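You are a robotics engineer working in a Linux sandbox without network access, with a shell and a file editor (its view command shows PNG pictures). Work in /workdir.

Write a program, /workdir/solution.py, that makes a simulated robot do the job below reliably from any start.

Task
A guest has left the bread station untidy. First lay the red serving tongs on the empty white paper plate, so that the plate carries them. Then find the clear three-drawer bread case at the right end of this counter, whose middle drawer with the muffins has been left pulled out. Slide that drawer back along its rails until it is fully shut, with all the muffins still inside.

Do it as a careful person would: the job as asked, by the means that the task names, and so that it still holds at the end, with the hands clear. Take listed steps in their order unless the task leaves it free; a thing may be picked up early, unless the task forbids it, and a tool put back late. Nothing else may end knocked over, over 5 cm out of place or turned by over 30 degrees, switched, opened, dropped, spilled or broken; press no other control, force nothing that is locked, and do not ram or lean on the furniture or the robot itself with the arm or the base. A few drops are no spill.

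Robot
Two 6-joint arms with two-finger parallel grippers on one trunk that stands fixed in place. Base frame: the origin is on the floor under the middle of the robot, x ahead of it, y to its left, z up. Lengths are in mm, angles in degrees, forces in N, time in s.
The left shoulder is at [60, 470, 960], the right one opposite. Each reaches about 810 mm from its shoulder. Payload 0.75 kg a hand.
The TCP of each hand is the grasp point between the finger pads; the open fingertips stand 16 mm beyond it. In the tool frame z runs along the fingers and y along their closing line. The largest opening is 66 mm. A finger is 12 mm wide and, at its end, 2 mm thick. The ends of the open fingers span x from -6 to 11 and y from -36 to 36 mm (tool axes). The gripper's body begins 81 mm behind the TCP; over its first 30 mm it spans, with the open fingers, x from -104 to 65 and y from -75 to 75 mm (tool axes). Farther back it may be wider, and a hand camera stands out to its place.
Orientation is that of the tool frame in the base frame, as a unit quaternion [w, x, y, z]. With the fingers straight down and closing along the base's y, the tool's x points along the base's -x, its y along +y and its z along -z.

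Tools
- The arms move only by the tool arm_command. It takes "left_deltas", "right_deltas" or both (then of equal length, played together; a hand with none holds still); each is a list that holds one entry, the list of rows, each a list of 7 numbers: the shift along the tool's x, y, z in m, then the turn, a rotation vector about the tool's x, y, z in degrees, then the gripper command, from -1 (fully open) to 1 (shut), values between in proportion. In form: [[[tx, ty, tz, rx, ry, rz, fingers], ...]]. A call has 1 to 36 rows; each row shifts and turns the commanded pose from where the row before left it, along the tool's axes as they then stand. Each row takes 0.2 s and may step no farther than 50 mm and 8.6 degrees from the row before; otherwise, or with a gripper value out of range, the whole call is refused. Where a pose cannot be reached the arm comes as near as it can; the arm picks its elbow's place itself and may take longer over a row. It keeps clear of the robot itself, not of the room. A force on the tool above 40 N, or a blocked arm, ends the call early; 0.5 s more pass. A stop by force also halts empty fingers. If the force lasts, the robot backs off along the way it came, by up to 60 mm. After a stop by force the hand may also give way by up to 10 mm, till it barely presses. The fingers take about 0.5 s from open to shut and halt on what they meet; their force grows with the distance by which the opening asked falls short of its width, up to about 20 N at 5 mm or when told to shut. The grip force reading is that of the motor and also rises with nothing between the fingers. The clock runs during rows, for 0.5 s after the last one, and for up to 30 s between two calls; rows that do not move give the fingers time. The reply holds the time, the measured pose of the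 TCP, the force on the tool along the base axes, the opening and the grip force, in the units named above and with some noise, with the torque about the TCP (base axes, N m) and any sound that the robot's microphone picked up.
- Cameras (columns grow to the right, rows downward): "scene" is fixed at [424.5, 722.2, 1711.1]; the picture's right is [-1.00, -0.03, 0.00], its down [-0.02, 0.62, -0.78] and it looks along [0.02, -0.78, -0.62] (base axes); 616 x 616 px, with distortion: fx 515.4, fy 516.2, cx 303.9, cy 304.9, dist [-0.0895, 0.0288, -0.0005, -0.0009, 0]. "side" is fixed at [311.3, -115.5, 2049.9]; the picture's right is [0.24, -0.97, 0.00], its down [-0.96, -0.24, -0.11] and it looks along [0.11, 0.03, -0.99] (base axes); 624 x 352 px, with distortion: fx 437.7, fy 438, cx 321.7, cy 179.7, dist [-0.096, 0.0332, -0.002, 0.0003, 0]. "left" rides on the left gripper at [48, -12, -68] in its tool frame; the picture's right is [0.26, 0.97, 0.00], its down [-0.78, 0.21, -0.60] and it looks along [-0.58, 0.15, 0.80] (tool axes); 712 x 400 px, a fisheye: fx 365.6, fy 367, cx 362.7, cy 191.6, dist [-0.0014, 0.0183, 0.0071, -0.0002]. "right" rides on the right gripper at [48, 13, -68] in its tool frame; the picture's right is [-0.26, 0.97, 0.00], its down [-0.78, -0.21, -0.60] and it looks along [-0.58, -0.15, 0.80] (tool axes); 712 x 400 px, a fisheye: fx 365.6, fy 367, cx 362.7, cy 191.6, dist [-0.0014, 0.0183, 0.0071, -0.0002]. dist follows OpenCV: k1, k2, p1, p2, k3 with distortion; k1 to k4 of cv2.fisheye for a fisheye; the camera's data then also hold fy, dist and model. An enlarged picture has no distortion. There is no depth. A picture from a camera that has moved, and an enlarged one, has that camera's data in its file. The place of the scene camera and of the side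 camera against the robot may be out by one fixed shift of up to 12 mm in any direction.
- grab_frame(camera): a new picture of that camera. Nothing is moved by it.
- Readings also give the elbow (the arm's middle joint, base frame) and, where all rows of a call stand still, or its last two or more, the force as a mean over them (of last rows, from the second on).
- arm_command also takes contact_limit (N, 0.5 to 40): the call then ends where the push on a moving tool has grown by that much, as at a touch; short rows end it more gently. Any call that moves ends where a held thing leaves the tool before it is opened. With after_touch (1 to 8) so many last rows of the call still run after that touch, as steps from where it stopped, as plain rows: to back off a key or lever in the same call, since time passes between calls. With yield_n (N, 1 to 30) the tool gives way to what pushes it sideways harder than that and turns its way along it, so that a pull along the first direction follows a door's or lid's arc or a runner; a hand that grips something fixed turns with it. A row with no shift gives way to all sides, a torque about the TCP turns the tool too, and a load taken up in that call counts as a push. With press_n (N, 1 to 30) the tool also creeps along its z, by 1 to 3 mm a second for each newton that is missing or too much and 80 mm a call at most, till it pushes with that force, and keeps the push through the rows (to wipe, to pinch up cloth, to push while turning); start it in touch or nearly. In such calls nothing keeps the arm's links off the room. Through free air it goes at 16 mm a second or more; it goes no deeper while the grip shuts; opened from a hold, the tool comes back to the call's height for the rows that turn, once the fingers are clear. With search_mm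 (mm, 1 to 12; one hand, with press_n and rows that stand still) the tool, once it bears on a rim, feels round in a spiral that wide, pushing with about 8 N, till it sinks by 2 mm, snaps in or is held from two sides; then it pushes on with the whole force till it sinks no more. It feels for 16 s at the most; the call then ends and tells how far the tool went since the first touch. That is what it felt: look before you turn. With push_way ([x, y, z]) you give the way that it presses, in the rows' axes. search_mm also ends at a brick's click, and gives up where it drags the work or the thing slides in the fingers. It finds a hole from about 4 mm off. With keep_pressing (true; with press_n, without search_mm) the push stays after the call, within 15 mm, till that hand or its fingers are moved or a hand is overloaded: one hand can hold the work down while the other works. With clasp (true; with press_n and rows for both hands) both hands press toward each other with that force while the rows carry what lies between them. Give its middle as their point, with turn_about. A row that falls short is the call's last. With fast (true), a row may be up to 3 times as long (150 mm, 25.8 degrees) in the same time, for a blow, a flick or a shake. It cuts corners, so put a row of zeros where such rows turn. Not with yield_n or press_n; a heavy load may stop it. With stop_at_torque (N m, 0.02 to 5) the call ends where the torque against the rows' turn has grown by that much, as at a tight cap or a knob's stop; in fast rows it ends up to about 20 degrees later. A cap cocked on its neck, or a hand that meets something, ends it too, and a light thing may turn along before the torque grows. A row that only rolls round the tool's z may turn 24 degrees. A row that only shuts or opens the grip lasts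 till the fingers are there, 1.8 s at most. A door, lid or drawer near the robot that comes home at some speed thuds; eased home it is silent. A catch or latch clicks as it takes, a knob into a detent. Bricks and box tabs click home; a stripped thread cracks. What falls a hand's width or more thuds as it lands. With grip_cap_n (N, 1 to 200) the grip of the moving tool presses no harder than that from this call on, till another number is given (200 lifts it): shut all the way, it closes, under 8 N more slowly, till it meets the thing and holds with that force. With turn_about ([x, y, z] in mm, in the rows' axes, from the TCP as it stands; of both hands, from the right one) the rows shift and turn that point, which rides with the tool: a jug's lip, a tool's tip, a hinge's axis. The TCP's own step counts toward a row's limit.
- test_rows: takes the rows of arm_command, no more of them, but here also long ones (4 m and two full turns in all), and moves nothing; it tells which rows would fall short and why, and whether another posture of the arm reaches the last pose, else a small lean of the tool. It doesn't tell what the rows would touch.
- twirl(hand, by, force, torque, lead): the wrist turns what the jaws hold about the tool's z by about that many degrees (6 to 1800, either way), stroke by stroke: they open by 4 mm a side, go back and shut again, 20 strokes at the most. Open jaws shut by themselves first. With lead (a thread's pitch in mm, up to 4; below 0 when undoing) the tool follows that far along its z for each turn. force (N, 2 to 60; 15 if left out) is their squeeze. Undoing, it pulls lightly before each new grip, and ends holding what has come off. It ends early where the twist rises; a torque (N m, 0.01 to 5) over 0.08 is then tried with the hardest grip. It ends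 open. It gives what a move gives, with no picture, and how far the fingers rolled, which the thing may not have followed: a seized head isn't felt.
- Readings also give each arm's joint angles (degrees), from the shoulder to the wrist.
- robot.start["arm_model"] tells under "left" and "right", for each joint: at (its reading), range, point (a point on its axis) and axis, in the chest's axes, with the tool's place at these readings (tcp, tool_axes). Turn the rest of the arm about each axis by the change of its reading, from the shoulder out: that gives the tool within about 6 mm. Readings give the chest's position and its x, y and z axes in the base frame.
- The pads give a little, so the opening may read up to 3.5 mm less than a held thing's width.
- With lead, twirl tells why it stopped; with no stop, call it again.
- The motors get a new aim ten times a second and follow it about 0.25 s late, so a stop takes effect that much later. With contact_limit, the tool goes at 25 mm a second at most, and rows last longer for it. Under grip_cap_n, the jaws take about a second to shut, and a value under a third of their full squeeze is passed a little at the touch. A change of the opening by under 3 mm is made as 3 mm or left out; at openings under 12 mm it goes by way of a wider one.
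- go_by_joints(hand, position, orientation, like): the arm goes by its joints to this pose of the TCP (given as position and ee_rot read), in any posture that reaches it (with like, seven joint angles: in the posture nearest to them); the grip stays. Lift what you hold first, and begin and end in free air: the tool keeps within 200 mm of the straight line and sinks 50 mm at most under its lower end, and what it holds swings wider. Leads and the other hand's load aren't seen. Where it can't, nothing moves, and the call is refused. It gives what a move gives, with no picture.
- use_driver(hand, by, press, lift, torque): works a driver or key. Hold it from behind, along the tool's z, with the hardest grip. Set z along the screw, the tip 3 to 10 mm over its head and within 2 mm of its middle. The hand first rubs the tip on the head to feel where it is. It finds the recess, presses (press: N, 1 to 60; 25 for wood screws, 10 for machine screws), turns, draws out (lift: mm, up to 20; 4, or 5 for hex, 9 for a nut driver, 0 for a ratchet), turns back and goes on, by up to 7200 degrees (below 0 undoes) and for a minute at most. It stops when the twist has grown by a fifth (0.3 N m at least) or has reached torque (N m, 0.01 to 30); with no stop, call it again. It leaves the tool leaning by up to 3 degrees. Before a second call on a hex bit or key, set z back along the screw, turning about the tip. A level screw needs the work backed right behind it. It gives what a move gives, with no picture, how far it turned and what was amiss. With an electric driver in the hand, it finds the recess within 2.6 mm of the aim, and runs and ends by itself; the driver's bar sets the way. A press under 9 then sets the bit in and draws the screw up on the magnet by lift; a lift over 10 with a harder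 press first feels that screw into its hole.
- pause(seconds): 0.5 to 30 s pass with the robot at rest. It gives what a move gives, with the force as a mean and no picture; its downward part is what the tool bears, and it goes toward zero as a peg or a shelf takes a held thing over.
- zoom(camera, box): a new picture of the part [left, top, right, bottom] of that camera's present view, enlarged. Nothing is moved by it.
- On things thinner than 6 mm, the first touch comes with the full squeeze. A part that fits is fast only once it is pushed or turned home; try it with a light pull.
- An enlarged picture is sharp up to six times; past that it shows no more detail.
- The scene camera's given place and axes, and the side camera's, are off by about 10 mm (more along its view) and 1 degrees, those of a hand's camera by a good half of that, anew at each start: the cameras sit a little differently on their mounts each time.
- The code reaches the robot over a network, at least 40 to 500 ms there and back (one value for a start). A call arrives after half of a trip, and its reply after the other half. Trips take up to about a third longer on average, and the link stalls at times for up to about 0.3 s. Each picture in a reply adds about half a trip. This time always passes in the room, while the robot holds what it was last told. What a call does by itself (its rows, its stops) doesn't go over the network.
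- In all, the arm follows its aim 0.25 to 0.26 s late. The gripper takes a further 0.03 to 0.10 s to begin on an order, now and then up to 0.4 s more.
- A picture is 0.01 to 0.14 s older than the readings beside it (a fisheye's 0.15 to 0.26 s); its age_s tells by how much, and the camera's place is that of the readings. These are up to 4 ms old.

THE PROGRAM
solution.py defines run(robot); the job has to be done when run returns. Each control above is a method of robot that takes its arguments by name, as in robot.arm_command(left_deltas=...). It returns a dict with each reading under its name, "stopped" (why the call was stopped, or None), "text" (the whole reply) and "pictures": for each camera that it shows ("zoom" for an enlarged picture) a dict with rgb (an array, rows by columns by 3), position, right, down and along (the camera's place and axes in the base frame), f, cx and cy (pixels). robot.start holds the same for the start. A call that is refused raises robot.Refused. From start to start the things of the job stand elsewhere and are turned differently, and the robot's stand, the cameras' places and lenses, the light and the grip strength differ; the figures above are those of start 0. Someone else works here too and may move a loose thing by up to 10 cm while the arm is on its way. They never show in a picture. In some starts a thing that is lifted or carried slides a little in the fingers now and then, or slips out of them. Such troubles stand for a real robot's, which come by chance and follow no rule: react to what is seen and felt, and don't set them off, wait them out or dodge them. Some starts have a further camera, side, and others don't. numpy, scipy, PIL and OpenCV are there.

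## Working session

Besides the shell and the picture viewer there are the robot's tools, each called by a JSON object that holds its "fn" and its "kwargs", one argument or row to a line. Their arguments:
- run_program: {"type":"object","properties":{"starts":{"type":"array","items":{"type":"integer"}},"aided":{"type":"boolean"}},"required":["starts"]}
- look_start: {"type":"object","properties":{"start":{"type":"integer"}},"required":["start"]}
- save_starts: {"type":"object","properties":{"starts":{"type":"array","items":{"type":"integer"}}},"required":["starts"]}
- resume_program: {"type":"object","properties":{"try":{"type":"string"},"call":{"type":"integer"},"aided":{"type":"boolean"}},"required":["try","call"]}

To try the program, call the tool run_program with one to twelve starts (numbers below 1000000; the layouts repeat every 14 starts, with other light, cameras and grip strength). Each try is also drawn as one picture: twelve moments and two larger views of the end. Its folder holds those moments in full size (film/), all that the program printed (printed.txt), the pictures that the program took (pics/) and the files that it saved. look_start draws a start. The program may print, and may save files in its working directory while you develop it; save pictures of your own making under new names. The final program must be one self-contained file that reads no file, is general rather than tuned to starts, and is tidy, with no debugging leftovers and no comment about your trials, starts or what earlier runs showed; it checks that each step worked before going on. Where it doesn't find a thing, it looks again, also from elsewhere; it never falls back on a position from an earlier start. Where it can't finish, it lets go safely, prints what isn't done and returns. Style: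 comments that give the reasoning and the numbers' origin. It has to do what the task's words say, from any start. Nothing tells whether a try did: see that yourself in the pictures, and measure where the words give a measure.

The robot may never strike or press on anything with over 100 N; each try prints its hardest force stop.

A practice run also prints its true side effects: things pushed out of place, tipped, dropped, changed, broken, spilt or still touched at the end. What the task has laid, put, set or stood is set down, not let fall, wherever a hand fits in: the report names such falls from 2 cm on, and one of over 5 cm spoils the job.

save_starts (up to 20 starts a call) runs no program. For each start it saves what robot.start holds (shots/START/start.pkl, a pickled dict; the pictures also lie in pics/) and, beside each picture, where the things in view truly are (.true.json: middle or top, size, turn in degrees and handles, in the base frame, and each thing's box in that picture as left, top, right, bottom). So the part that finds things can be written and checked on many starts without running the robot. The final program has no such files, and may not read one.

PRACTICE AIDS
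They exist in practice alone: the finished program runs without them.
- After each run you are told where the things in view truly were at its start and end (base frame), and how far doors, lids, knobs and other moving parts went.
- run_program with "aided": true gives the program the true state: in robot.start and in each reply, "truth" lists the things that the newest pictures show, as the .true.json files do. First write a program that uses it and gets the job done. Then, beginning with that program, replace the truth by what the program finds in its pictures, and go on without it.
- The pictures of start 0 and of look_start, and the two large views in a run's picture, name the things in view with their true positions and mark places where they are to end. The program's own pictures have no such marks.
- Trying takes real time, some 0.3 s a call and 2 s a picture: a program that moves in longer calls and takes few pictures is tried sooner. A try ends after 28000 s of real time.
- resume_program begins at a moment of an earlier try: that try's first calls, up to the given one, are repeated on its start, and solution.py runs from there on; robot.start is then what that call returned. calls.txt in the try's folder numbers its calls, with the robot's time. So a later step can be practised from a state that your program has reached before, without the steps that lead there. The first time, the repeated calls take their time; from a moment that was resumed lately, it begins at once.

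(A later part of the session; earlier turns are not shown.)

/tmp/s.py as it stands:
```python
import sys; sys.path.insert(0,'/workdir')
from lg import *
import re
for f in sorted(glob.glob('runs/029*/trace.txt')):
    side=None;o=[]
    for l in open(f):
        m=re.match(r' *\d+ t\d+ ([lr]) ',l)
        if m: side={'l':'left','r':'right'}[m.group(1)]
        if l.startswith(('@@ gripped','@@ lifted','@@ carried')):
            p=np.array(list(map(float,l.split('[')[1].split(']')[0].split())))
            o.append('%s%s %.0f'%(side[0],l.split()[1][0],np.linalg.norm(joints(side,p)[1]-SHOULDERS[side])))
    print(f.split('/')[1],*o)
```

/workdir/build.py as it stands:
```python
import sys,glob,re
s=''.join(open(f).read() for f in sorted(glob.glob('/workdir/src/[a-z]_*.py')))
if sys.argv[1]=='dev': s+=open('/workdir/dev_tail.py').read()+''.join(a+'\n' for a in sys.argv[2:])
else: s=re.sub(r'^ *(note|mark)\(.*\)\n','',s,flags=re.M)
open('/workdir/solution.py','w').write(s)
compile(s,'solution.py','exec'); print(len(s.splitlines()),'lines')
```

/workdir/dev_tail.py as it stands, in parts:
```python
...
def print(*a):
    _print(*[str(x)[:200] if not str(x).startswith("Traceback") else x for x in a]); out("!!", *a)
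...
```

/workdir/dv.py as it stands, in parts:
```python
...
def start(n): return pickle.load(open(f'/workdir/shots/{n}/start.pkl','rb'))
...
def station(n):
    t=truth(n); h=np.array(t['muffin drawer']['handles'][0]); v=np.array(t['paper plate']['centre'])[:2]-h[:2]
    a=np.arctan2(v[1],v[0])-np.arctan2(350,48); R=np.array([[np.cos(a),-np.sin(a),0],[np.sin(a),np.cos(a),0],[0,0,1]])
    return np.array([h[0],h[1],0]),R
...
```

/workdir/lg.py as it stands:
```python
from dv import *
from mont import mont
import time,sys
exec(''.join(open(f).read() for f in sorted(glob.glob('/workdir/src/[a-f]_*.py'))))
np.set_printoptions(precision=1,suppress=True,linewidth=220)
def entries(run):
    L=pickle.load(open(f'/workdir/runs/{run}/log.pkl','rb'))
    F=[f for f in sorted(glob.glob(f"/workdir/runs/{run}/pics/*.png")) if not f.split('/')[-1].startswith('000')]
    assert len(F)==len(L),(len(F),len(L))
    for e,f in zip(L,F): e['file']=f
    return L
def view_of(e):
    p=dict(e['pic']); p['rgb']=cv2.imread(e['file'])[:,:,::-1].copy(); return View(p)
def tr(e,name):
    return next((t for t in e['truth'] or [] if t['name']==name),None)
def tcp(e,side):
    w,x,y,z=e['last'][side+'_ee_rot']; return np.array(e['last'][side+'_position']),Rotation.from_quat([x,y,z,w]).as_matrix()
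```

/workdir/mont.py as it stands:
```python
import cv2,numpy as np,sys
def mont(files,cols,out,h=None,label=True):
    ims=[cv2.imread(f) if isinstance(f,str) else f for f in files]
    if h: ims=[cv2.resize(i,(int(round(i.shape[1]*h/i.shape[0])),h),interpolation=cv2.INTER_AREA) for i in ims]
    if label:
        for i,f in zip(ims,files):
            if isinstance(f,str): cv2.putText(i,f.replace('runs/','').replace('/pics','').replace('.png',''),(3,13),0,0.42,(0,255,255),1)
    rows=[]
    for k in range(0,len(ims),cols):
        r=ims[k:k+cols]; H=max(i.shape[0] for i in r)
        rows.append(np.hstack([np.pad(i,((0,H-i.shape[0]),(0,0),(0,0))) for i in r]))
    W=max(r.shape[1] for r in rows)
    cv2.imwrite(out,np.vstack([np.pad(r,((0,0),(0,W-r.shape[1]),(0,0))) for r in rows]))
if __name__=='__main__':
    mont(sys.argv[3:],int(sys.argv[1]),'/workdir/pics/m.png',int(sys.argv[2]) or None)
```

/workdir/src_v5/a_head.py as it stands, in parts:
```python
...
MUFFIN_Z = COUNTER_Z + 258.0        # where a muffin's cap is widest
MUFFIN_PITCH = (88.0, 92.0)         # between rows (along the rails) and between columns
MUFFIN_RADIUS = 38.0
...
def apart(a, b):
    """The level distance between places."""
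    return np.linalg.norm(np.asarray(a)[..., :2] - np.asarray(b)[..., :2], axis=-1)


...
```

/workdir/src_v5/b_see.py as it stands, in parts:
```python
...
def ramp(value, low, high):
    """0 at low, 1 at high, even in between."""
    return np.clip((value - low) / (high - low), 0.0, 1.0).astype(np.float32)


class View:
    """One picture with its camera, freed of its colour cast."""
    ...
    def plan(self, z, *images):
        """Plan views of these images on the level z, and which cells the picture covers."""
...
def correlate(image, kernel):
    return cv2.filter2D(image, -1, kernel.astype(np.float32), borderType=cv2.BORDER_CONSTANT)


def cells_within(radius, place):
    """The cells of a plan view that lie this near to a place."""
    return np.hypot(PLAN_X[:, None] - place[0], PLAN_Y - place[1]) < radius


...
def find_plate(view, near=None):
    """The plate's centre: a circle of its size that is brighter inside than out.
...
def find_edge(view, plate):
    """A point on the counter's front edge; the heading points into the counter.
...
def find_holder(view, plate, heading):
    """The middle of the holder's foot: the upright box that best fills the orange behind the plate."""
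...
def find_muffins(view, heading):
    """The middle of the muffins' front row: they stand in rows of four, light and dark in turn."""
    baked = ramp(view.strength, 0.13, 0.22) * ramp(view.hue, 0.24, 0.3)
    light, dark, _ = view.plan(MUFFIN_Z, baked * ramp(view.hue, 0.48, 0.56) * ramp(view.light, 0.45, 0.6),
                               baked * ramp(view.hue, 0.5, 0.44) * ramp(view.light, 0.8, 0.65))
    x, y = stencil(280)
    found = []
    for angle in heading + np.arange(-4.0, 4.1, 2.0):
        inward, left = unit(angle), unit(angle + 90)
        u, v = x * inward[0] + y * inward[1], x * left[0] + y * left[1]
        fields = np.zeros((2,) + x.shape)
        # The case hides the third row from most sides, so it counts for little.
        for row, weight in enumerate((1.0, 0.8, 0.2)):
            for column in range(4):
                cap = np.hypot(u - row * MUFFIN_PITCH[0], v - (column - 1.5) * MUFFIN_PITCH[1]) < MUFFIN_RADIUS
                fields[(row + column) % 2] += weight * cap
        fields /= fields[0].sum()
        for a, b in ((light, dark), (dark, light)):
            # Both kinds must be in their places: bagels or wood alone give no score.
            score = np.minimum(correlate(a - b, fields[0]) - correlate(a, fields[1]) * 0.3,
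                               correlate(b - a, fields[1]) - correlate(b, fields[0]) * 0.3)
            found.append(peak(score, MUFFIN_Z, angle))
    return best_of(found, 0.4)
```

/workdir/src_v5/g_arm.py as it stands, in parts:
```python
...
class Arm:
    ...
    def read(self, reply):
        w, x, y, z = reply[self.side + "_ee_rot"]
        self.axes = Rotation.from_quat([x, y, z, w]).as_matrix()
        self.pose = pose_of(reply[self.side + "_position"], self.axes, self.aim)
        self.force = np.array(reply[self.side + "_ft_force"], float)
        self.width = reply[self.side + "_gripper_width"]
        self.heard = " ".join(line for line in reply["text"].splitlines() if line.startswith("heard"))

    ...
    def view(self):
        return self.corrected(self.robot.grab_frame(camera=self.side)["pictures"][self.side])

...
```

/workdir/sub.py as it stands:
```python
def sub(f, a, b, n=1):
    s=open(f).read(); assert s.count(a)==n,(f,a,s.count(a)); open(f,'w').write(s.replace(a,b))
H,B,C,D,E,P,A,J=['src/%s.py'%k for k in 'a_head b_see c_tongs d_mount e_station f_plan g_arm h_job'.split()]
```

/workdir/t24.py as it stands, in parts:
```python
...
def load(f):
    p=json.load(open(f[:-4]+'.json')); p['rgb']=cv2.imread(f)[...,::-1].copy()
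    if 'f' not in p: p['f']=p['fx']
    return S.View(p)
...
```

```bash
cd /workdir && python3 build.py final && grep -vE "held|pic right" runs/031_start2009/trace.txt | cut -c1-230 | head -110; python3 t11.py
```

```text
1264 lines
  1 t6 l 26 [  61.7  787.4 1152.8] F [  1. -16. -13.] w 65.9 T[545, 8, 880] y174 t0 f865 P[492, -200, 873] D150.0 
  2 t12 r 26 [  61.1 -151.  1153.5] F [  1. -14. -13.] w 65.9  
  3 pic scene 
## best 0.59 0.93 [ 462. -210.] 0.0
  4 pic scene 
## best 0.55 0.92 [ 344.5 -199.2] -5.2
  5 pic scene 
## best 0.22 0.89 [ 630. -278.] -5.2
  6 pic scene 
## best 0.40 0.78 [ 562. -572.] -5.2
  7 pic scene 
## best 0.65 0.95 [ 462. -210.] 0.0
## tongs 0.98 0.99 [505.2   2.4 879.9] 173.86 off 225.88
  8 t20 r 12 [ 238.  -237.1 1151.4] F [ 8. 12. 12.] w 65.9  
  9 t24 r 17 [409.  -23.3 994.1] F [-10. -18.  -3.] w 65.9  
## hand 0 0.99 0.53 [533.9  14.  874.1] 174.74 [ 2.3 -3.3  0.1] (0.78 [-4.7  0.3  1.2])
 11 pic scene 
## best 0.65 0.92 [ 464. -210.] 0.0
## tie scene (0.97 1.00 -0.66 [27.2 15.7 -0.1]) [0. 0. 0.]
## plan [right plate=1 cost 2.90 margin 2 short 17 start [517.  16. 879.  13.  37.] end [ 480. -207.  899.   50.]] [left plate=0 cost 1.68 margin 10 short 17 start [517.  16. 879.  -5.  37.] end [445. -16. 885.   0.]]
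 12 t37 r 10 [476.    8.2 949.1] F [-16. -23.  -3.] w 65.9  
## hand 1 1.00 0.52 [534.3  12.4 876.4] 174.13 [ 1.5 -1.7  0. ] (0.78 [-4.7  0.3  1.2])
 14 t39 r 7 [517.4  16.  919.1] F [-21. -28.  -4.] w 65.9  
## hand 2 1.00 0.41 [527.2  11.6 880.3] 174.21 [-1.1 -1.1 -0. ] (0.78 [-4.7  0.3  1.2])
 16 t41 r 6 [513.2  11.2 892.8] F [20. 27. -0.] w 65.9  
 17 t42 r 2 [513.1  11.4 891.1] F [19. 25. -0.] w 65.9  
 18 t43 r 2 [512.2  11.5 891. ] F [ 2. -0. -2.] w 65.9  
 19 t44 r 2 [511.8  11.4 890.6] F [-4. -7. -4.] w 65.9  
 20 t45 r 2 [511.8  11.2 891.1] F [-14. -21.  -3.] w 65.9  
 21 t46 r 2 [512.5  11.8 891.5] F [6. 6. 2.] w 65.9  
 22 t47 r 2 [512.2  11.7 890.9] F [ 8. 11.  4.] w 65.9  
 23 t48 r 2 [511.5  10.9 888.3] F [-14. -19.   1.] w 65.9  
 24 t49 r 2 [511.8  10.7 884.2] F [ -7. -10.   2.] w 65.9  
@@ bottom pose [511.8  10.7 884.2  12.5  35.6  -1.5] lead [-1.8  3.1  3.1 -0.1  0.5  0.9] w 65.9
 25 t52 r 4 [512.3  11.1 883.9] F [ 8. 13.  7.] w 11.1 T[540, 27, 880] y-177 t3 f863 
@@ gripped pose [512.3  11.1 883.9  12.4  35.9  -1.4] lead [-2.3  2.7  3.4  0.1  0.1  0.8] w 11.1
 26 t55 r 12 [499.5  -1.2 931.2] F [14. 18. -4.] w 11.1 T[527, 15, 929] y-174 t8 f892 
 27 t56 r 4 [498.5  -2.2 940.1] F [ 5.  7. -9.] w 11.1 T[526, 14, 938] y-175 t8 f901 
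@@ lifted pose [498.5  -2.2 940.1  12.7  36.5  -0.7] lead [-0.7  1.7 36.5 -1.8  2.4  3.5] w 11.1
 29 pic scene 
## best 0.65 0.76 [ 490. -194.] 0.0
## tie scene (0.96 0.89 -4.97 [-5.  -5.9 -0.2]) [27.2 15.7  0. ]
## carry [right plate=1 cost 1.15 margin 10 short 15 start [498.  -2. 882.  13.  37.] end [ 476. -211.  899.   50.]]
 31 t58 r 3 [498.1  -0.6 946.7] F [18. 28. -1.] w 11.1 T[525, 16, 946] y-174 t9 f906 
 33 t60 r 6 [493.9 -37.4 947.4] F [16. 20. -2.] w 11.1 T[519, -18, 945] y-168 t8 f907 
 35 t63 r 6 [491.  -71.1 947.6] F [15. 18. -3.] w 11.1 T[513, -49, 944] y-162 t7 f908 
 37 t65 r 6 [ 487.6 -106.2  946.1] F [16. 16. -2.] w 11.1 T[506, -82, 942] y-155 t7 f905 
 39 t67 r 6 [ 482.6 -142.9  947. ] F [15. 12. -1.] w 11.1 T[497, -116, 942] y-148 t7 f907 
 41 t69 r 6 [ 480.9 -174.5  946.7] F [15. 11. -5.] w 11.1 T[491, -145, 941] y-142 t7 f905 
 43 t71 r 6 [ 476.8 -211.6  948.6] F [16.  9. -4.] w 11.1 T[483, -180, 943] y-135 t7 f906 
@@ carried pose [ 476.8 -211.6  948.6   49.9   37.7    0.4] lead [-2.3 -0.8 15.3  0.3  1.7 -0.4] w 11.1
 45 pic scene 
## best 0.65 0.87 [ 484. -200.] 0.0
## tie scene (0.97 0.53 0.93 [ 8.9 -2.2  0.6]) [22.2  9.8  0. ]
## carry [right plate=1 cost 0.60 margin 32 short 15 start [ 477. -212.  890.   50.   37.] end [ 483. -213.  899.   50.]]
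 46 t74 r 8 [ 475.  -212.9  933.3] F [3. 2. 6.] w 11.1 T[481, -180, 929] y-135 t9 f887 
 47 t75 r 2 [ 475.1 -213.5  929.6] F [1. 1. 3.] w 11.1 T[481, -181, 925] y-135 t9 f884 
 48 t76 r 2 [ 474.8 -213.7  924.9] F [-2. -1.  3.] w 11.1 T[481, -181, 920] y-135 t8 f881 
 49 t77 r 2 [ 474.5 -213.7  920.5] F [-2. -1.  3.] w 11.1 T[480, -181, 915] y-135 t8 f877 
 50 t78 r 2 [ 474.4 -213.2  917.3] F [0. 0. 5.] w 11.1 T[480, -181, 912] y-135 t8 f875 
 51 t79 r 2 [ 474.  -213.5  912.4] F [-0.  1.  5.] w 11.1 T[479, -181, 907] y-135 t7 f871 P[491, -200, 883] 
 52 t80 r 2 [ 474. -214.  912.] F [-2. -2.  6.] w 11.1 T[480, -181, 907] y-135 t7 f871 P[491, -200, 882] 
 53 t81 r 2 [ 473.6 -214.2  907.8] F [-10.  -3.   3.] w 11.1 T[479, -181, 901] y-135 t3 f877 P[491, -200, 878] 
 54 t82 r 2 [ 473.3 -214.1  904.3] F [-10.  -4.   2.] w 11.1 T[479, -181, 897] y-135 t0 f882 P[490, -201, 873] 
 55 t83 r 2 [ 473.5 -214.1  904. ] F [-12.  -6.   8.] w 11.1 T[479, -181, 896] y-135 t0 f881 
 56 t84 r 2 [ 473.6 -214.   903.9] F [-15.  -7.  10.] w 11.1  
 57 t85 r 2 [ 473.6 -213.9  904. ] F [-6. -4.  8.] w 11.1  
@@ down pose [ 473.6 -213.9  904.    49.4   36.3    1.2] lead [-1.9  0.2 -5.5 -0.5 -0.4  0.8] w 11.1
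 58 t86 r 4 [ 473.3 -214.   903.4] F [-5. -2.  5.] w 23.9 T[482, -184, 897] y-132 t0 f882 
 59 t88 r 4 [ 473.2 -214.1  901.6] F [-5. -2.  3.] w 36.5 T[485, -188, 896] y-130 t3 f880 P[494, -205, 873] 
 60 t90 r 4 [ 472.6 -214.7  900.1] F [-7. -2.  3.] w 65.5 T[486, -190, 896] y-128 t6 f877 P[497, -207, 873] 
@@ opened pose [ 472.6 -214.7  900.1   49.5   35.7    1.3] lead [-0.9  1.  -1.6 -0.6  0.2  0.7] w 65.5
 61 t92 r 10 [ 463.9 -221.1  941.5] F [ -2.   1. -10.] w 65.5  
 62 t96 r 16 [ 275.  -360.9 1155.2] F [ -6.  -5. -14.] w 65.5  
 63 t101 r 21 [  60.1 -150.1 1153.3] F [ 1. -5. -3.] w 65.5  
 64 pic scene 
## best 0.65 0.86 [ 498. -210.] 0.0
## tongs 0.97 1.00 [ 484.4 -216.6  880.5] -129.43 off 17.75
 65 t108 r 26 [ 300.7 -470.2 1155.7] F [-2.  2. -7.] w 65.5  
 66 t111 r 12 [ 449.1 -547.9 1145.1] F [-3.  2.  7.] w 65.1 D127.8 
 67 t113 r 4 [ 449.9 -550.7 1145.9] F [-2. -2.  7.] w 0.0 D127.5 
 68 t115 r 7 [ 460.7 -550.5 1159.8] F [-15.   3.  -5.] w 0.0 D116.5 
 69 t117 r 6 [ 469.5 -551.9 1162. ] F [-11.   4.  -4.] w 0.0 D107.6 
@@ prepush pose [ 469.5 -551.9 1162.    -3.6   68.1   -1.5] lead [ 3.  -0.2 -1.2  0.  -0.3 -0.1] w 0.0
 70 t118 r 4 [ 478.7 -553.4 1160.3] F [-13.   6.  -7.] w 0.0 D98.3 
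 71 t120 r 4 [ 488.6 -554.8 1159.3] F [-15.   4.  -6.] w 0.0 D88.6 
 72 t121 r 4 [ 498.4 -555.9 1158.9] F [-16.   3.  -7.] w 0.0 D78.9 
 73 t123 r 4 [ 509.1 -557.5 1158.1] F [-15.   3.  -7.] w 0.0 D68.2 
 74 t124 r 4 [ 518.8 -557.9 1155.7] F [-16.   3.  -4.] w 0.0 D58.4 
 75 t125 r 4 [ 529.2 -558.8 1154.1] F [-18.   2.  -3.] w 0.0 D48.1 
 76 t126 r 2 [ 531.7 -558.7 1154.1] F [-16.   2.  -4.] w 0.0 D45.4 
 77 t128 r 2 [ 534.3 -559.  1153.3] F [-16.   1.  -4.] w 0.0 D42.7 
 78 t128 r 2 [ 537.7 -558.9 1151.3] F [-15.   4.  -3.] w 0.0 D39.5 
 79 t130 r 2 [ 540.1 -559.1 1150.2] F [-15.   4.  -2.] w 0.0 D36.7 
 80 t130 r 2 [ 543.4 -559.4 1149.9] F [-16.   2.  -3.] w 0.0 D33.7 
 81 t132 r 3 [ 547.6 -559.9 1149.6] F [-14.   4.  -3.] w 0.0 D29.8 
 82 t133 r 2 [ 550.3 -560.2 1148.1] F [-11.   2.  -1.] w 0.0 D26.9 
 83 t134 r 2 [ 552.5 -560.6 1147.1] F [-16.   4.  -3.] w 0.0 D24.5 
 84 t135 r 2 [ 555.2 -561.3 1145.6] F [-16.   4.  -4.] w 0.0 D21.7 
 85 t136 r 2 [ 558.3 -561.6 1144.1] F [-17.   5.  -4.] w 0.0 D18.5 
 86 t137 r 2 [ 561.4 -561.9 1142.9] F [-16.   4.  -4.] w 0.0 D15.6 
 87 t138 r 3 [ 565.  -561.8 1140.8] F [-16.   5.  -5.] w 0.0 D11.9 
 88 t139 r 2 [ 567.4 -561.9 1141.1] F [-17.   4.  -5.] w 0.0 D9.6 
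 89 t140 r 2 [ 571.  -562.4 1140.4] F [-15.   4.  -5.] w 0.0 D6.0 
 90 t141 r 2 [ 573.4 -562.2 1139.3] F [-14.   4.  -4.] w 0.0 D3.2 
 91 t142 r 2 [ 576.1 -562.3 1139. ] F [-16.   4.  -5.] w 0.0 D0.8 ['heard: click']
 92 t143 r 2 [ 577.3 -562.4 1138.9] F [-25.   6. -11.] w 0.0 D-0.0 
## pushed -7.74 True
 93 t148 r 20 [ 557.5 -561.7 1154.8] F [17. -4.  3.] w 0.0  
 94 t151 r 12 [ 448.5 -551.5 1146.3] F [13. -2.  6.] w 0.0  
0 left plate=1 cost 1.18 margin 6 tilt 37 short 0 off 0 [533. 264. 885.  15.] [483. 172. -70.] [516.  -1. 899. -70.] blade 197 g 65 w 6 e 20 1.6s
1 left plate=1 cost 1.35 margin 1 tilt 32 short 0 off 0 [511. 205. 885.  24.] [454. 136. -70.] [498.  18. 899. -70.] blade 47 g 58 w 1 e 31 7.3s
2 left plate=1 cost 1.48 margin 9 tilt 37 short 17 off 0 [592. 201. 885.  -6.] [530. 138. -60.] [556.  18. 899. -60.] blade 214 g 63 w 9 e 11 1.6s
3 left plate=1 cost 1.13 margin 17 tilt 32 short 0 off 10 [430. 279. 882. -36.] [449.  58. -70.] [457. -37. 899. -70.] blade 35 g 17 w 20 e 22 1.5s
4 left plate=1 cost 0.65 margin 25 tilt 37 short 0 off 0 [ 497.  286.  885. -108.] [ 497.  286. -108.] [481. -13. 899. -80.] blade 58 g 26 w 25 e 27 1.5s
5 left plate=1 cost 1.60 margin 11 tilt 37 short 17 off 10 [ 501.  241.  885. -116.] [504. 151. -96.] [508. -17. 899. -60.] blade 219 g 11 w 21 e 21 1.5s
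6 left plate=1 cost 1.42 margin 3 tilt 32 short 0 off 0 [501. 301. 885.  40.] [435. 196.  -6.] [490.  22. 899. -90.] blade 106 g 48 w 3 e 16 6.8s
7 right plate=1 cost 2.88 margin 6 tilt 37 short 17 off 0 [513.  11. 885.  12.] [513.  11.  12.] [ 476. -206.  899.   20.] blade 197 g 6 w 10 e 12 1.5s
8 left plate=1 cost 0.92 margin 10 tilt 32 short 0 off 0 [524. 194. 885. -27.] [453. 117. -60.] [488. -25. 899. -60.] blade 213 g 45 w 10 e 14 1.5s
9 left plate=1 cost 0.46 margin 27 tilt 26 short 0 off 0 [471. 307. 885. -38.] [446. 210. -70.] [482.  29. 899. -70.] blade 37 g 55 w 27 e 29 1.5s
10 left plate=1 cost 1.54 margin 12 tilt 37 short 17 off 10 [514. 193. 885. -48.] [464.  26. -56.] [478. -49. 899. -60.] blade 230 g 36 w 12 e 12 1.5s
11 left plate=1 cost 0.42 margin 25 tilt 26 short 0 off 0 [ 452.  261.  885. -123.] [ 452.  261. -123.] [473.  38. 899. -70.] blade 185 g 25 w 30 e 30 1.5s
12 left plate=1 cost 0.90 margin 10 tilt 32 short 0 off 0 [497. 244. 885. -26.] [500. 161. -70.] [506.   7. 899. -70.] blade 57 g 30 w 10 e 18 1.5s
13 left plate=1 cost 1.77 margin 6 tilt 37 short 0 off 10 [481. 271. 885. -98.] [481. 271. -98.] [526.  -9. 899. -70.] blade 35 g 50 w 6 e 8 1.5s
```

```bash
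cd /workdir && cat > t40.py <<'EOF'
from lg import *
def note(*a): pass
p=load('runs/030_start2009/pics/008_scene.png'); view=View(p)
baked = ramp(view.strength, 0.13, 0.22) * ramp(view.hue, 0.24, 0.3)
L=baked * ramp(view.hue, 0.48, 0.56) * ramp(view.light, 0.45, 0.6); D=baked * ramp(view.hue, 0.5, 0.44) * ramp(view.light, 0.8, 0.65)
r,g,b,l,d,_=view.plan(MUFFIN_Z,*cv2.split(view.rgb),L,D)
sl=np.s_[50:330,20:320]
a=np.dstack([b,g,r])[sl].clip(0,255).astype(np.uint8); m=(np.dstack([d,l,l])[sl]*255).astype(np.uint8)
im=np.hstack([cv2.resize(p['rgb'][:,:,::-1],(560,560)),cv2.resize(a,None,fx=2,fy=2),cv2.resize(m,None,fx=2,fy=2)])
cv2.imwrite('v40.png',im); print(find_muffins(view,-5.2))
EOF
python3 t40.py; cat t26.py; cat t27.py; ls shots | wc -l
```

```text
# true scores against best look-alikes: plate (global, near) and tongs; plain and over-exposed
from dv import *
import sys
cv2.setNumThreads(1)
def note(*a): pass
exec(''.join(open(f).read() for f in sorted(glob.glob('src/[a-f]_*.py'))))
_peak=peak; MAPS=[]
def peak(score,z,heading=0.0):
    if z==PLATE_RIM_Z: MAPS.append(score)
    return _peak(score,z,heading)
res={}
for n in map(int,sys.argv[2:]):
    S=start(n); T=truth(n); P=np.array(T['paper plate']['centre'],float); G=true_grip(T['roll tongs'])
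    for gain in (1.0,1.25):
        if gain>1 and n%3: continue
        pic=dict(S['pictures']['scene']); 
        if gain>1: pic['rgb']=np.clip(np.minimum(pic['rgb']*gain,255)+np.random.default_rng(n).normal(0,1.5,pic['rgb'].shape),0,255).round().astype(np.uint8)
        v=View(pic); r={}
        for k,near in (('far',None),('near',P+[30,60,0])):
            MAPS.clear(); find_plate(v,near); m=np.max(MAPS,0); t=_peak(m*cells_within(70,P),0); r[k]=(t.score,(m*~cells_within(30,t.place)).max())
        fits=[fit_tongs(v,g,FAR_SLACK) for g in tongs_guesses(v,TONGS_Z,1.0)]
        ok=[apart(f.place,G)<75 and abs(wrap(f.heading-T['roll tongs']['yaw']))<8 for f in fits]
        r['tongs']=(max([f.match for f,o in zip(fits,ok) if o],default=0),max([f.match for f,o in zip(fits,ok) if not o and f.seen>.25],default=0))
        res[n,gain]=r
pickle.dump(res,open(sys.argv[1],'wb'))
import pickle,sys
R={}
for f in sys.argv[1:]: R.update(pickle.load(open(f,'rb')))
for g in (1.0,1.25):
  for k in ('far','near','tongs'):
    K=[(n,r[k]) for (n,gg),r in R.items() if gg==g]
    print(g,k,len(K),'true low ',' '.join('%d:%.2f'%(n,s[0]) for n,s in sorted(K,key=lambda a:a[1][0])[:9]))
    print('          false high',' '.join('%d:%.2f'%(n,s[1]) for n,s in sorted(K,key=lambda a:-a[1][1])[:9]))
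201Traceback (most recent call last):
  File "/workdir/t40.py", line 10, in <module>
    cv2.imwrite('v40.png',im); print(find_muffins(view,-5.2))
                                     ~~~~~~~~~~~~^^^^^^^^^^^
  File "<string>", line 291, in find_muffins
  File "<string>", line 193, in best_of
NameError: name 'note' is not defined. Did you mean: 'None'?
```

View /workdir/v40.png

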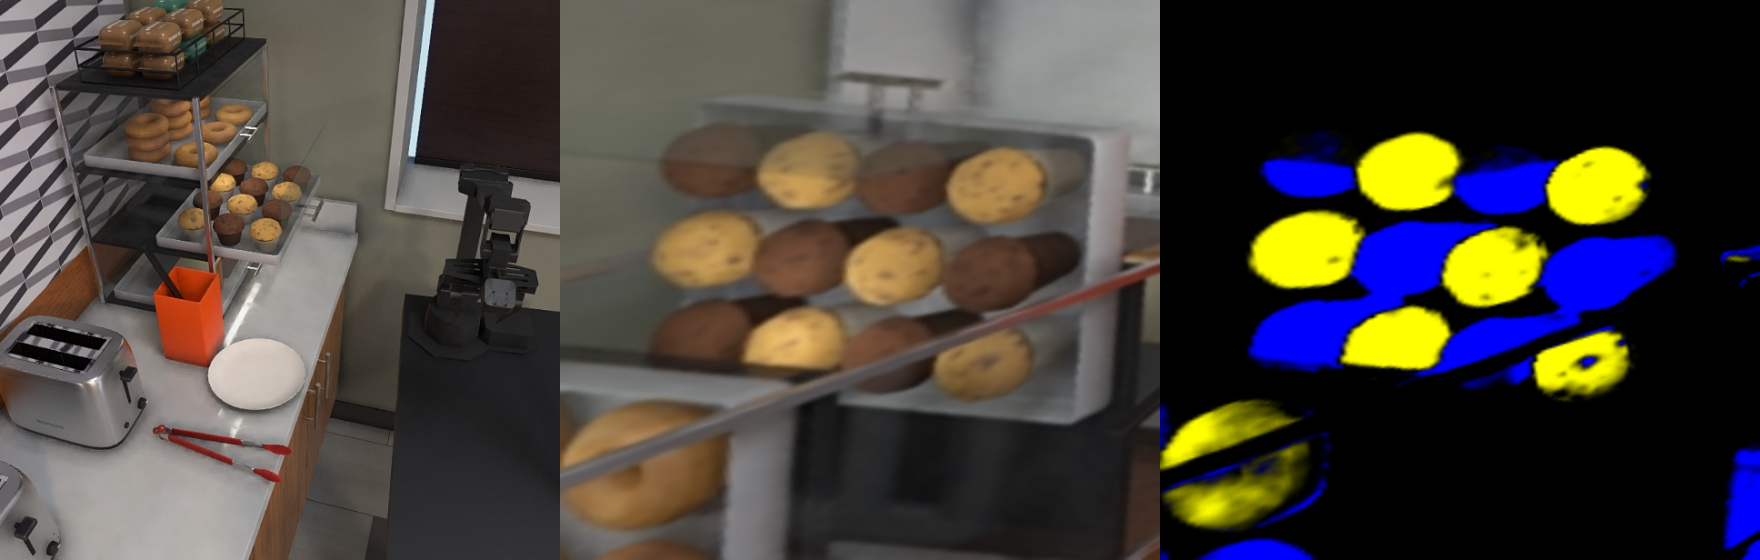

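```bash
cd /workdir && cat sub.py && nproc && python3 - <<'EOF'
from sub import *
sub(B,'''        fields = np.zeros((2,) + x.shape)
        # The case hides the third row from most sides, so it counts for little.
        for row, weight in enumerate((1.0, 0.8, 0.2)):
            for column in range(4):
                cap = np.hypot(u - row * MUFFIN_PITCH[0], v - (column - 1.5) * MUFFIN_PITCH[1]) < MUFFIN_RADIUS
                fields[(row + column) % 2] += weight * cap
        fields /= fields[0].sum()
        for a, b in ((light, dark), (dark, light)):
            # Both kinds must be in their places: bagels or wood alone give no score.
            score = np.minimum(correlate(a - b, fields[0]) - correlate(a, fields[1]) * 0.3,
                               correlate(b - a, fields[1]) - correlate(b, fields[0]) * 0.3)
            found.append(peak(score, MUFFIN_Z, angle))
''','''        caps = np.zeros((4, 2) + x.shape)       # by row, the last being the one before the front, and by kind
        for row, column in itertools.product(range(-1, 3), range(4)):
            cap = np.hypot(u - row * MUFFIN_PITCH[0], v - (column - 1.5) * MUFFIN_PITCH[1]) < MUFFIN_RADIUS
            caps[row, (row + column) % 2] += cap / (2 * cap.sum())
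        # The case hides the third row from most sides, so it counts for little.
        fields = 0.5 * caps[0] + 0.4 * caps[1] + 0.1 * caps[2]
        for a, b in ((0, 1), (1, 0)):
            # Both kinds must be in their places: bagels or wood alone give no score.
            score = np.minimum(correlate(light - dark, fields[a]) - correlate(light, fields[b]) * 0.3,
                               correlate(dark - light, fields[b]) - correlate(dark, fields[a]) * 0.3)
            # The rows behind look just the same, but have a row before them. Its light muffins tell,
            # as they keep their colour through the drawer's clear front.
            score -= np.maximum(correlate(light, caps[-1, a] - caps[-1, b]), 0.0)
            found.append(peak(score, MUFFIN_Z, angle))
''')
EOF
cat > t41.py <<'EOF'
# true scores against best look-alikes: edge, holder, muffins.  usage: srcdir out starts...
from dv import *
import sys
cv2.setNumThreads(1)
def note(*a): pass
exec(''.join(open(f).read() for f in sorted(glob.glob(sys.argv[1]+'/[a-f]_*.py'))))
_peak=peak; MAPS=[]
def peak(score,z,heading=0.0):
    MAPS.append(score); return _peak(score,z,heading)
_best=best_of; FINDS=[]
def best_of(f,l): FINDS[:]=f; return _best(f,l)
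res={}
for n in map(int,sys.argv[3:]):
    S=start(n); o,R=station(n); hd=np.degrees(np.arctan2(R[1,0],R[0,0])); f=lambda *p:o+R@np.array(p,float)
    for cam in ('scene','side'):
        if cam not in S['pictures']: continue
        v=View(S['pictures'][cam]); r={}
        p=find_plate(v)
        if not p or apart(p.place,f(48,350,882))>90: res[n,cam]=None; continue
        err=(p.place-f(48,350,882))*[1,1,0]
        e=find_edge(v,p.place); 
        r['edge']=e and (e.score,e.heading-hd,(e.place-err-f(-63,350,865))@R[:,0])
        h=e.heading if e else hd
        for k,fn,P in (('holder',lambda:find_holder(v,p.place,h),f(218,300,865)),('muffins',lambda:find_muffins(v,h),f(88,0,1123))):
            MAPS.clear(); fn(); m=np.max(MAPS,0); t=_peak(np.where(cells_within(45,P+err),m,-9),0)
            r[k]=(t.score,(m*~cells_within(50,t.place)).max(),*((t.place-P-err)@R)[:2])
        res[n,cam]=r
pickle.dump(res,open(sys.argv[2],'wb'))
EOF
cat > t42.py <<'EOF'
import pickle,sys,numpy as np
R={}
for f in sys.argv[1:]: R.update(pickle.load(open(f,'rb')))
for cam in ('scene','side'):
    K={n:r for (n,c),r in R.items() if c==cam}; print(cam,len(K),'no plate',sum(r is None for r in K.values()))
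    K={n:r for n,r in K.items() if r}
    E=np.array([r['edge'] for r in K.values() if r['edge']]); print(' edge none',[n for n,r in K.items() if not r['edge']][:20],'min',E.min(0).round(2),'max',E.max(0).round(2))
    for k in ('holder','muffins'):
        L=[(n,r[k]) for n,r in K.items()]; A=np.array([a[1] for a in L if a[1][0]>.4])
        print(' ',k,'err',A[:,2:].min(0).round(),A[:,2:].max(0).round())
        print('    true low ',' '.join('%d:%.2f'%(n,s[0]) for n,s in sorted(L,key=lambda a:a[1][0])[:9]))
        print('    false hi ',' '.join('%d:%.2f'%(n,s[1]) for n,s in sorted(L,key=lambda a:-a[1][1])[:9]))
        print('    margin   ',' '.join('%d:%.2f/%.2f'%(n,s[0],s[1]) for n,s in sorted(L,key=lambda a:a[1][0]-a[1][1])[:9]))
EOF
time (for s in src src_v5; do for k in 0 1; do python3 t41.py $s m_${s}_$k.pkl $(seq $k 2 199) & done; done; wait); for s in src_v5 src; do echo == $s; python3 t42.py m_${s}_[01].pkl; done
```

```text
def sub(f, a, b, n=1):
    s=open(f).read(); assert s.count(a)==n,(f,a,s.count(a)); open(f,'w').write(s.replace(a,b))
H,B,C,D,E,P,A,J=['src/%s.py'%k for k in 'a_head b_see c_tongs d_mount e_station f_plan g_arm h_job'.split()]
2
== src_v5
scene 200 no plate 5
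 edge none [] min [  0.72  -1.6  -19.  ] max [0.99 1.58 7.01]
  holder err [-23. -24.] [14. 24.]
    true low  138:0.33 137:0.34 166:0.38 196:0.38 70:0.38 97:0.40 67:0.40 179:0.40 104:0.40
    false hi  118:0.78 1:0.77 36:0.77 41:0.77 164:0.77 24:0.77 163:0.76 195:0.76 110:0.76
    margin    131:0.50/0.50 196:0.38/0.38 119:0.54/0.54 70:0.38/0.38 93:0.45/0.45 51:0.41/0.41 137:0.34/0.34 57:0.48/0.48 67:0.40/0.40
  muffins err [-13. -34.] [15. 34.]
    true low  179:0.54 151:0.70 20:0.71 70:0.71 148:0.72 103:0.72 120:0.73 8:0.73 133:0.73
    false hi  25:0.82 5:0.81 34:0.81 89:0.80 131:0.80 112:0.80 138:0.79 33:0.79 137:0.78
    margin    179:0.54/0.52 69:0.78/0.75 131:0.84/0.80 23:0.77/0.71 137:0.84/0.78 112:0.86/0.80 89:0.87/0.80 33:0.86/0.79 19:0.79/0.71
side 200 no plate 0
 edge none [] min [  0.69  -1.5  -13.  ] max [0.98 1.08 3.01]
  holder err [-41. -21.] [15.  1.]
    true low  85:0.36 95:0.36 141:0.37 162:0.45 102:0.46 50:0.48 198:0.49 10:0.50 186:0.50
    false hi  158:0.65 75:0.65 16:0.64 117:0.64 153:0.63 157:0.63 185:0.63 47:0.62 38:0.62
    margin    156:0.61/0.61 198:0.49/0.46 23:0.54/0.49 141:0.37/0.31 95:0.36/0.30 102:0.46/0.40 99:0.55/0.48 165:0.57/0.49 162:0.45/0.37
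  muffins err [-11.  -8.] [ 8. 12.]
    true low  168:0.58 174:0.61 179:0.63 9:0.63 71:0.63 148:0.64 104:0.64 31:0.65 95:0.66
    false hi  75:0.81 153:0.81 158:0.80 117:0.79 13:0.77 16:0.77 96:0.77 157:0.76 47:0.76
    margin    38:0.79/0.75 157:0.82/0.76 17:0.74/0.67 136:0.81/0.74 117:0.88/0.79 75:0.90/0.81 95:0.66/0.56 171:0.84/0.74 3:0.84/0.74
== src
scene 200 no plate 5
 edge none [] min [  0.72  -1.6  -19.  ] max [0.99 1.58 7.01]
  holder err [-23. -24.] [14. 24.]
    true low  138:0.33 137:0.34 166:0.38 196:0.38 70:0.38 97:0.40 67:0.40 179:0.40 104:0.40
    false hi  118:0.78 1:0.77 36:0.77 41:0.77 164:0.77 24:0.77 163:0.76 195:0.76 110:0.76
    margin    131:0.50/0.50 196:0.38/0.38 119:0.54/0.54 70:0.38/0.38 93:0.45/0.45 51:0.41/0.41 137:0.34/0.34 57:0.48/0.48 67:0.40/0.40
  muffins err [-13. -34.] [15. 34.]
    true low  179:0.54 151:0.70 20:0.71 70:0.71 148:0.72 103:0.72 120:0.73 8:0.73 133:0.73
    false hi  104:0.69 89:0.68 25:0.68 165:0.67 34:0.67 40:0.67 110:0.67 195:0.67 107:0.66
    margin    179:0.54/0.52 70:0.71/0.58 90:0.77/0.62 24:0.75/0.61 1:0.76/0.61 166:0.79/0.64 106:0.77/0.62 82:0.77/0.61 148:0.72/0.56
side 200 no plate 0
 edge none [] min [  0.69  -1.5  -13.  ] max [0.98 1.08 3.01]
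  holder err [-41. -21.] [15.  1.]
    true low  85:0.36 95:0.36 141:0.37 162:0.45 102:0.46 50:0.48 198:0.49 10:0.50 186:0.50
    false hi  158:0.65 75:0.65 16:0.64 117:0.64 153:0.63 157:0.63 185:0.63 47:0.62 38:0.62
    margin    156:0.61/0.61 198:0.49/0.46 23:0.54/0.49 141:0.37/0.31 95:0.36/0.30 102:0.46/0.40 99:0.55/0.48 165:0.57/0.49 162:0.45/0.37
  muffins err [-11.  -8.] [ 8. 12.]
    true low  168:0.58 174:0.61 179:0.63 9:0.63 71:0.63 148:0.64 104:0.64 31:0.65 95:0.66
    false hi  153:0.68 117:0.67 106:0.66 185:0.66 75:0.66 16:0.65 41:0.65 3:0.65 158:0.65
    margin    95:0.66/0.56 38:0.79/0.63 70:0.67/0.51 39:0.68/0.52 20:0.66/0.50 145:0.72/0.56 100:0.73/0.57 180:0.72/0.56 111:0.73/0.57
real	7m9.826s
user	13m35.801s
sys	0m27.627s
```

```bash
cd /workdir && python3 - <<'EOF'
from sub import *
sub(B,'''        caps = np.zeros((4, 2) + x.shape)       # by row, the last being the one before the front, and by kind
        for row, column in itertools.product(range(-1, 3), range(4)):
            cap = np.hypot(u - row * MUFFIN_PITCH[0], v - (column - 1.5) * MUFFIN_PITCH[1]) < MUFFIN_RADIUS
            caps[row, (row + column) % 2] += cap / (2 * cap.sum())
        # The case hides the third row from most sides, so it counts for little.
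        fields = 0.5 * caps[0] + 0.4 * caps[1] + 0.1 * caps[2]
''','''        fields, border = np.zeros((2, 2) + x.shape)
        for row, column in itertools.product(range(-1, 3), range(-1, 5)):
            cap = np.hypot(u - row * MUFFIN_PITCH[0], v - (column - 1.5) * MUFFIN_PITCH[1]) < MUFFIN_RADIUS
            if row >= 0 and 0 <= column < 4:
                # The case hides the third row from most sides, so it counts for little.
                fields[(row + column) % 2] += (0.25, 0.2, 0.05)[row] * cap / cap.sum()
            elif row < 2:
                border[(row + column) % 2] += 0.4 * cap / cap.sum()
''')
sub(B,'''            # The rows behind look just the same, but have a row before them. Its light muffins tell,
            # as they keep their colour through the drawer's clear front.
            score -= np.maximum(correlate(light, caps[-1, a] - caps[-1, b]), 0.0)
''','''            # A row or a column off, the pattern fits nearly as well, but goes on past its border.
            # The light muffins tell that, as they keep their colour behind the clear panes.
            score -= np.maximum(correlate(light, border[a] - border[b]), 0.0)
''')
s=open('t41.py').read()
s=s.replace("MAPS.clear(); fn(); m","MAPS.clear(); got=fn(); m").replace("*((t.place-P-err)@R)[:2])","*(((got or t).place-P-err)@R)[:2])")
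open('t41.py','w').write(s)
s=open('t42.py').read()
s=s.replace("if a[1][0]>.4]","]")+'''        print('    worst    ',' '.join('%d:%.2f(%.0f,%.0f)'%(n,s[0],*s[2:]) for n,s in sorted(L,key=lambda a:-np.hypot(*a[1][2:]))[:9]))\n'''
open('t42.py','w').write(s)
EOF
time (for k in 0 1; do python3 t41.py src m_src_$k.pkl $(seq $k 2 199) & done; wait); python3 t42.py m_src_[01].pkl
```

```text
scene 200 no plate 5
 edge none [] min [  0.72  -1.6  -19.  ] max [0.99 1.58 7.01]
  holder err [-23. -34.] [14. 24.]
    true low  138:0.33 137:0.34 166:0.38 196:0.38 70:0.38 97:0.40 67:0.40 179:0.40 104:0.40
    false hi  118:0.78 1:0.77 36:0.77 41:0.77 164:0.77 24:0.77 163:0.76 195:0.76 110:0.76
    margin    131:0.50/0.50 196:0.38/0.38 119:0.54/0.54 70:0.38/0.38 93:0.45/0.45 51:0.41/0.41 137:0.34/0.34 57:0.48/0.48 67:0.40/0.40
    worst     196:0.38(-13,-34) 131:0.50(-23,-21) 51:0.41(-12,-24) 67:0.40(-10,-22) 187:0.52(-3,24) 137:0.34(-8,-20) 119:0.54(-10,-19) 93:0.45(-6,-20) 177:0.43(-4,-20)
  muffins err [-13. -34.] [15. 34.]
    true low  179:0.54 151:0.70 20:0.71 70:0.71 148:0.72 103:0.72 120:0.73 8:0.73 133:0.73
    false hi  179:0.52 12:0.49 74:0.49 186:0.49 81:0.48 180:0.48 182:0.48 18:0.48 73:0.48
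    margin    179:0.54/0.52 151:0.70/0.45 20:0.71/0.44 70:0.71/0.44 103:0.72/0.44 101:0.74/0.46 154:0.74/0.45 37:0.75/0.46 8:0.73/0.44
    worst     163:0.85(9,-34) 148:0.72(-11,32) 167:0.82(1,34) 90:0.77(-0,32) 114:0.78(3,31) 157:0.74(2,30) 178:0.81(-5,28) 175:0.77(0,28) 60:0.81(1,27)
side 200 no plate 0
 edge none [] min [  0.69  -1.5  -13.  ] max [0.98 1.08 3.01]
  holder err [-41. -21.] [15.  3.]
    true low  85:0.36 95:0.36 141:0.37 162:0.45 102:0.46 50:0.48 198:0.49 10:0.50 186:0.50
    false hi  158:0.65 75:0.65 16:0.64 117:0.64 153:0.63 157:0.63 185:0.63 47:0.62 38:0.62
    margin    156:0.61/0.61 198:0.49/0.46 23:0.54/0.49 141:0.37/0.31 95:0.36/0.30 102:0.46/0.40 99:0.55/0.48 165:0.57/0.49 162:0.45/0.37
    worst     156:0.61(-41,-14) 41:0.79(14,-21) 108:0.77(15,-19) 116:0.77(15,-17) 16:0.77(-19,-8) 129:0.76(10,-18) 97:0.79(12,-17) 167:0.73(8,-18) 94:0.76(3,-20)
  muffins err [-11.  -8.] [ 8. 12.]
    true low  168:0.58 174:0.61 179:0.63 9:0.63 71:0.63 148:0.64 104:0.64 31:0.65 95:0.66
    false hi  95:0.52 59:0.48 119:0.47 152:0.47 188:0.47 67:0.47 187:0.47 63:0.47 196:0.47
    margin    95:0.66/0.52 168:0.58/0.40 174:0.61/0.42 179:0.63/0.41 9:0.63/0.41 71:0.63/0.41 104:0.64/0.42 148:0.64/0.41 31:0.65/0.42
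    worst     89:0.72(-6,12) 31:0.65(-10,8) 63:0.84(-1,12) 74:0.82(-4,11) 43:0.85(-9,7) 114:0.71(-11,4) 122:0.75(-5,10) 125:0.86(-5,10) 179:0.63(1,11)
real	3m43.204s
user	7m4.352s
sys	0m12.757s
```

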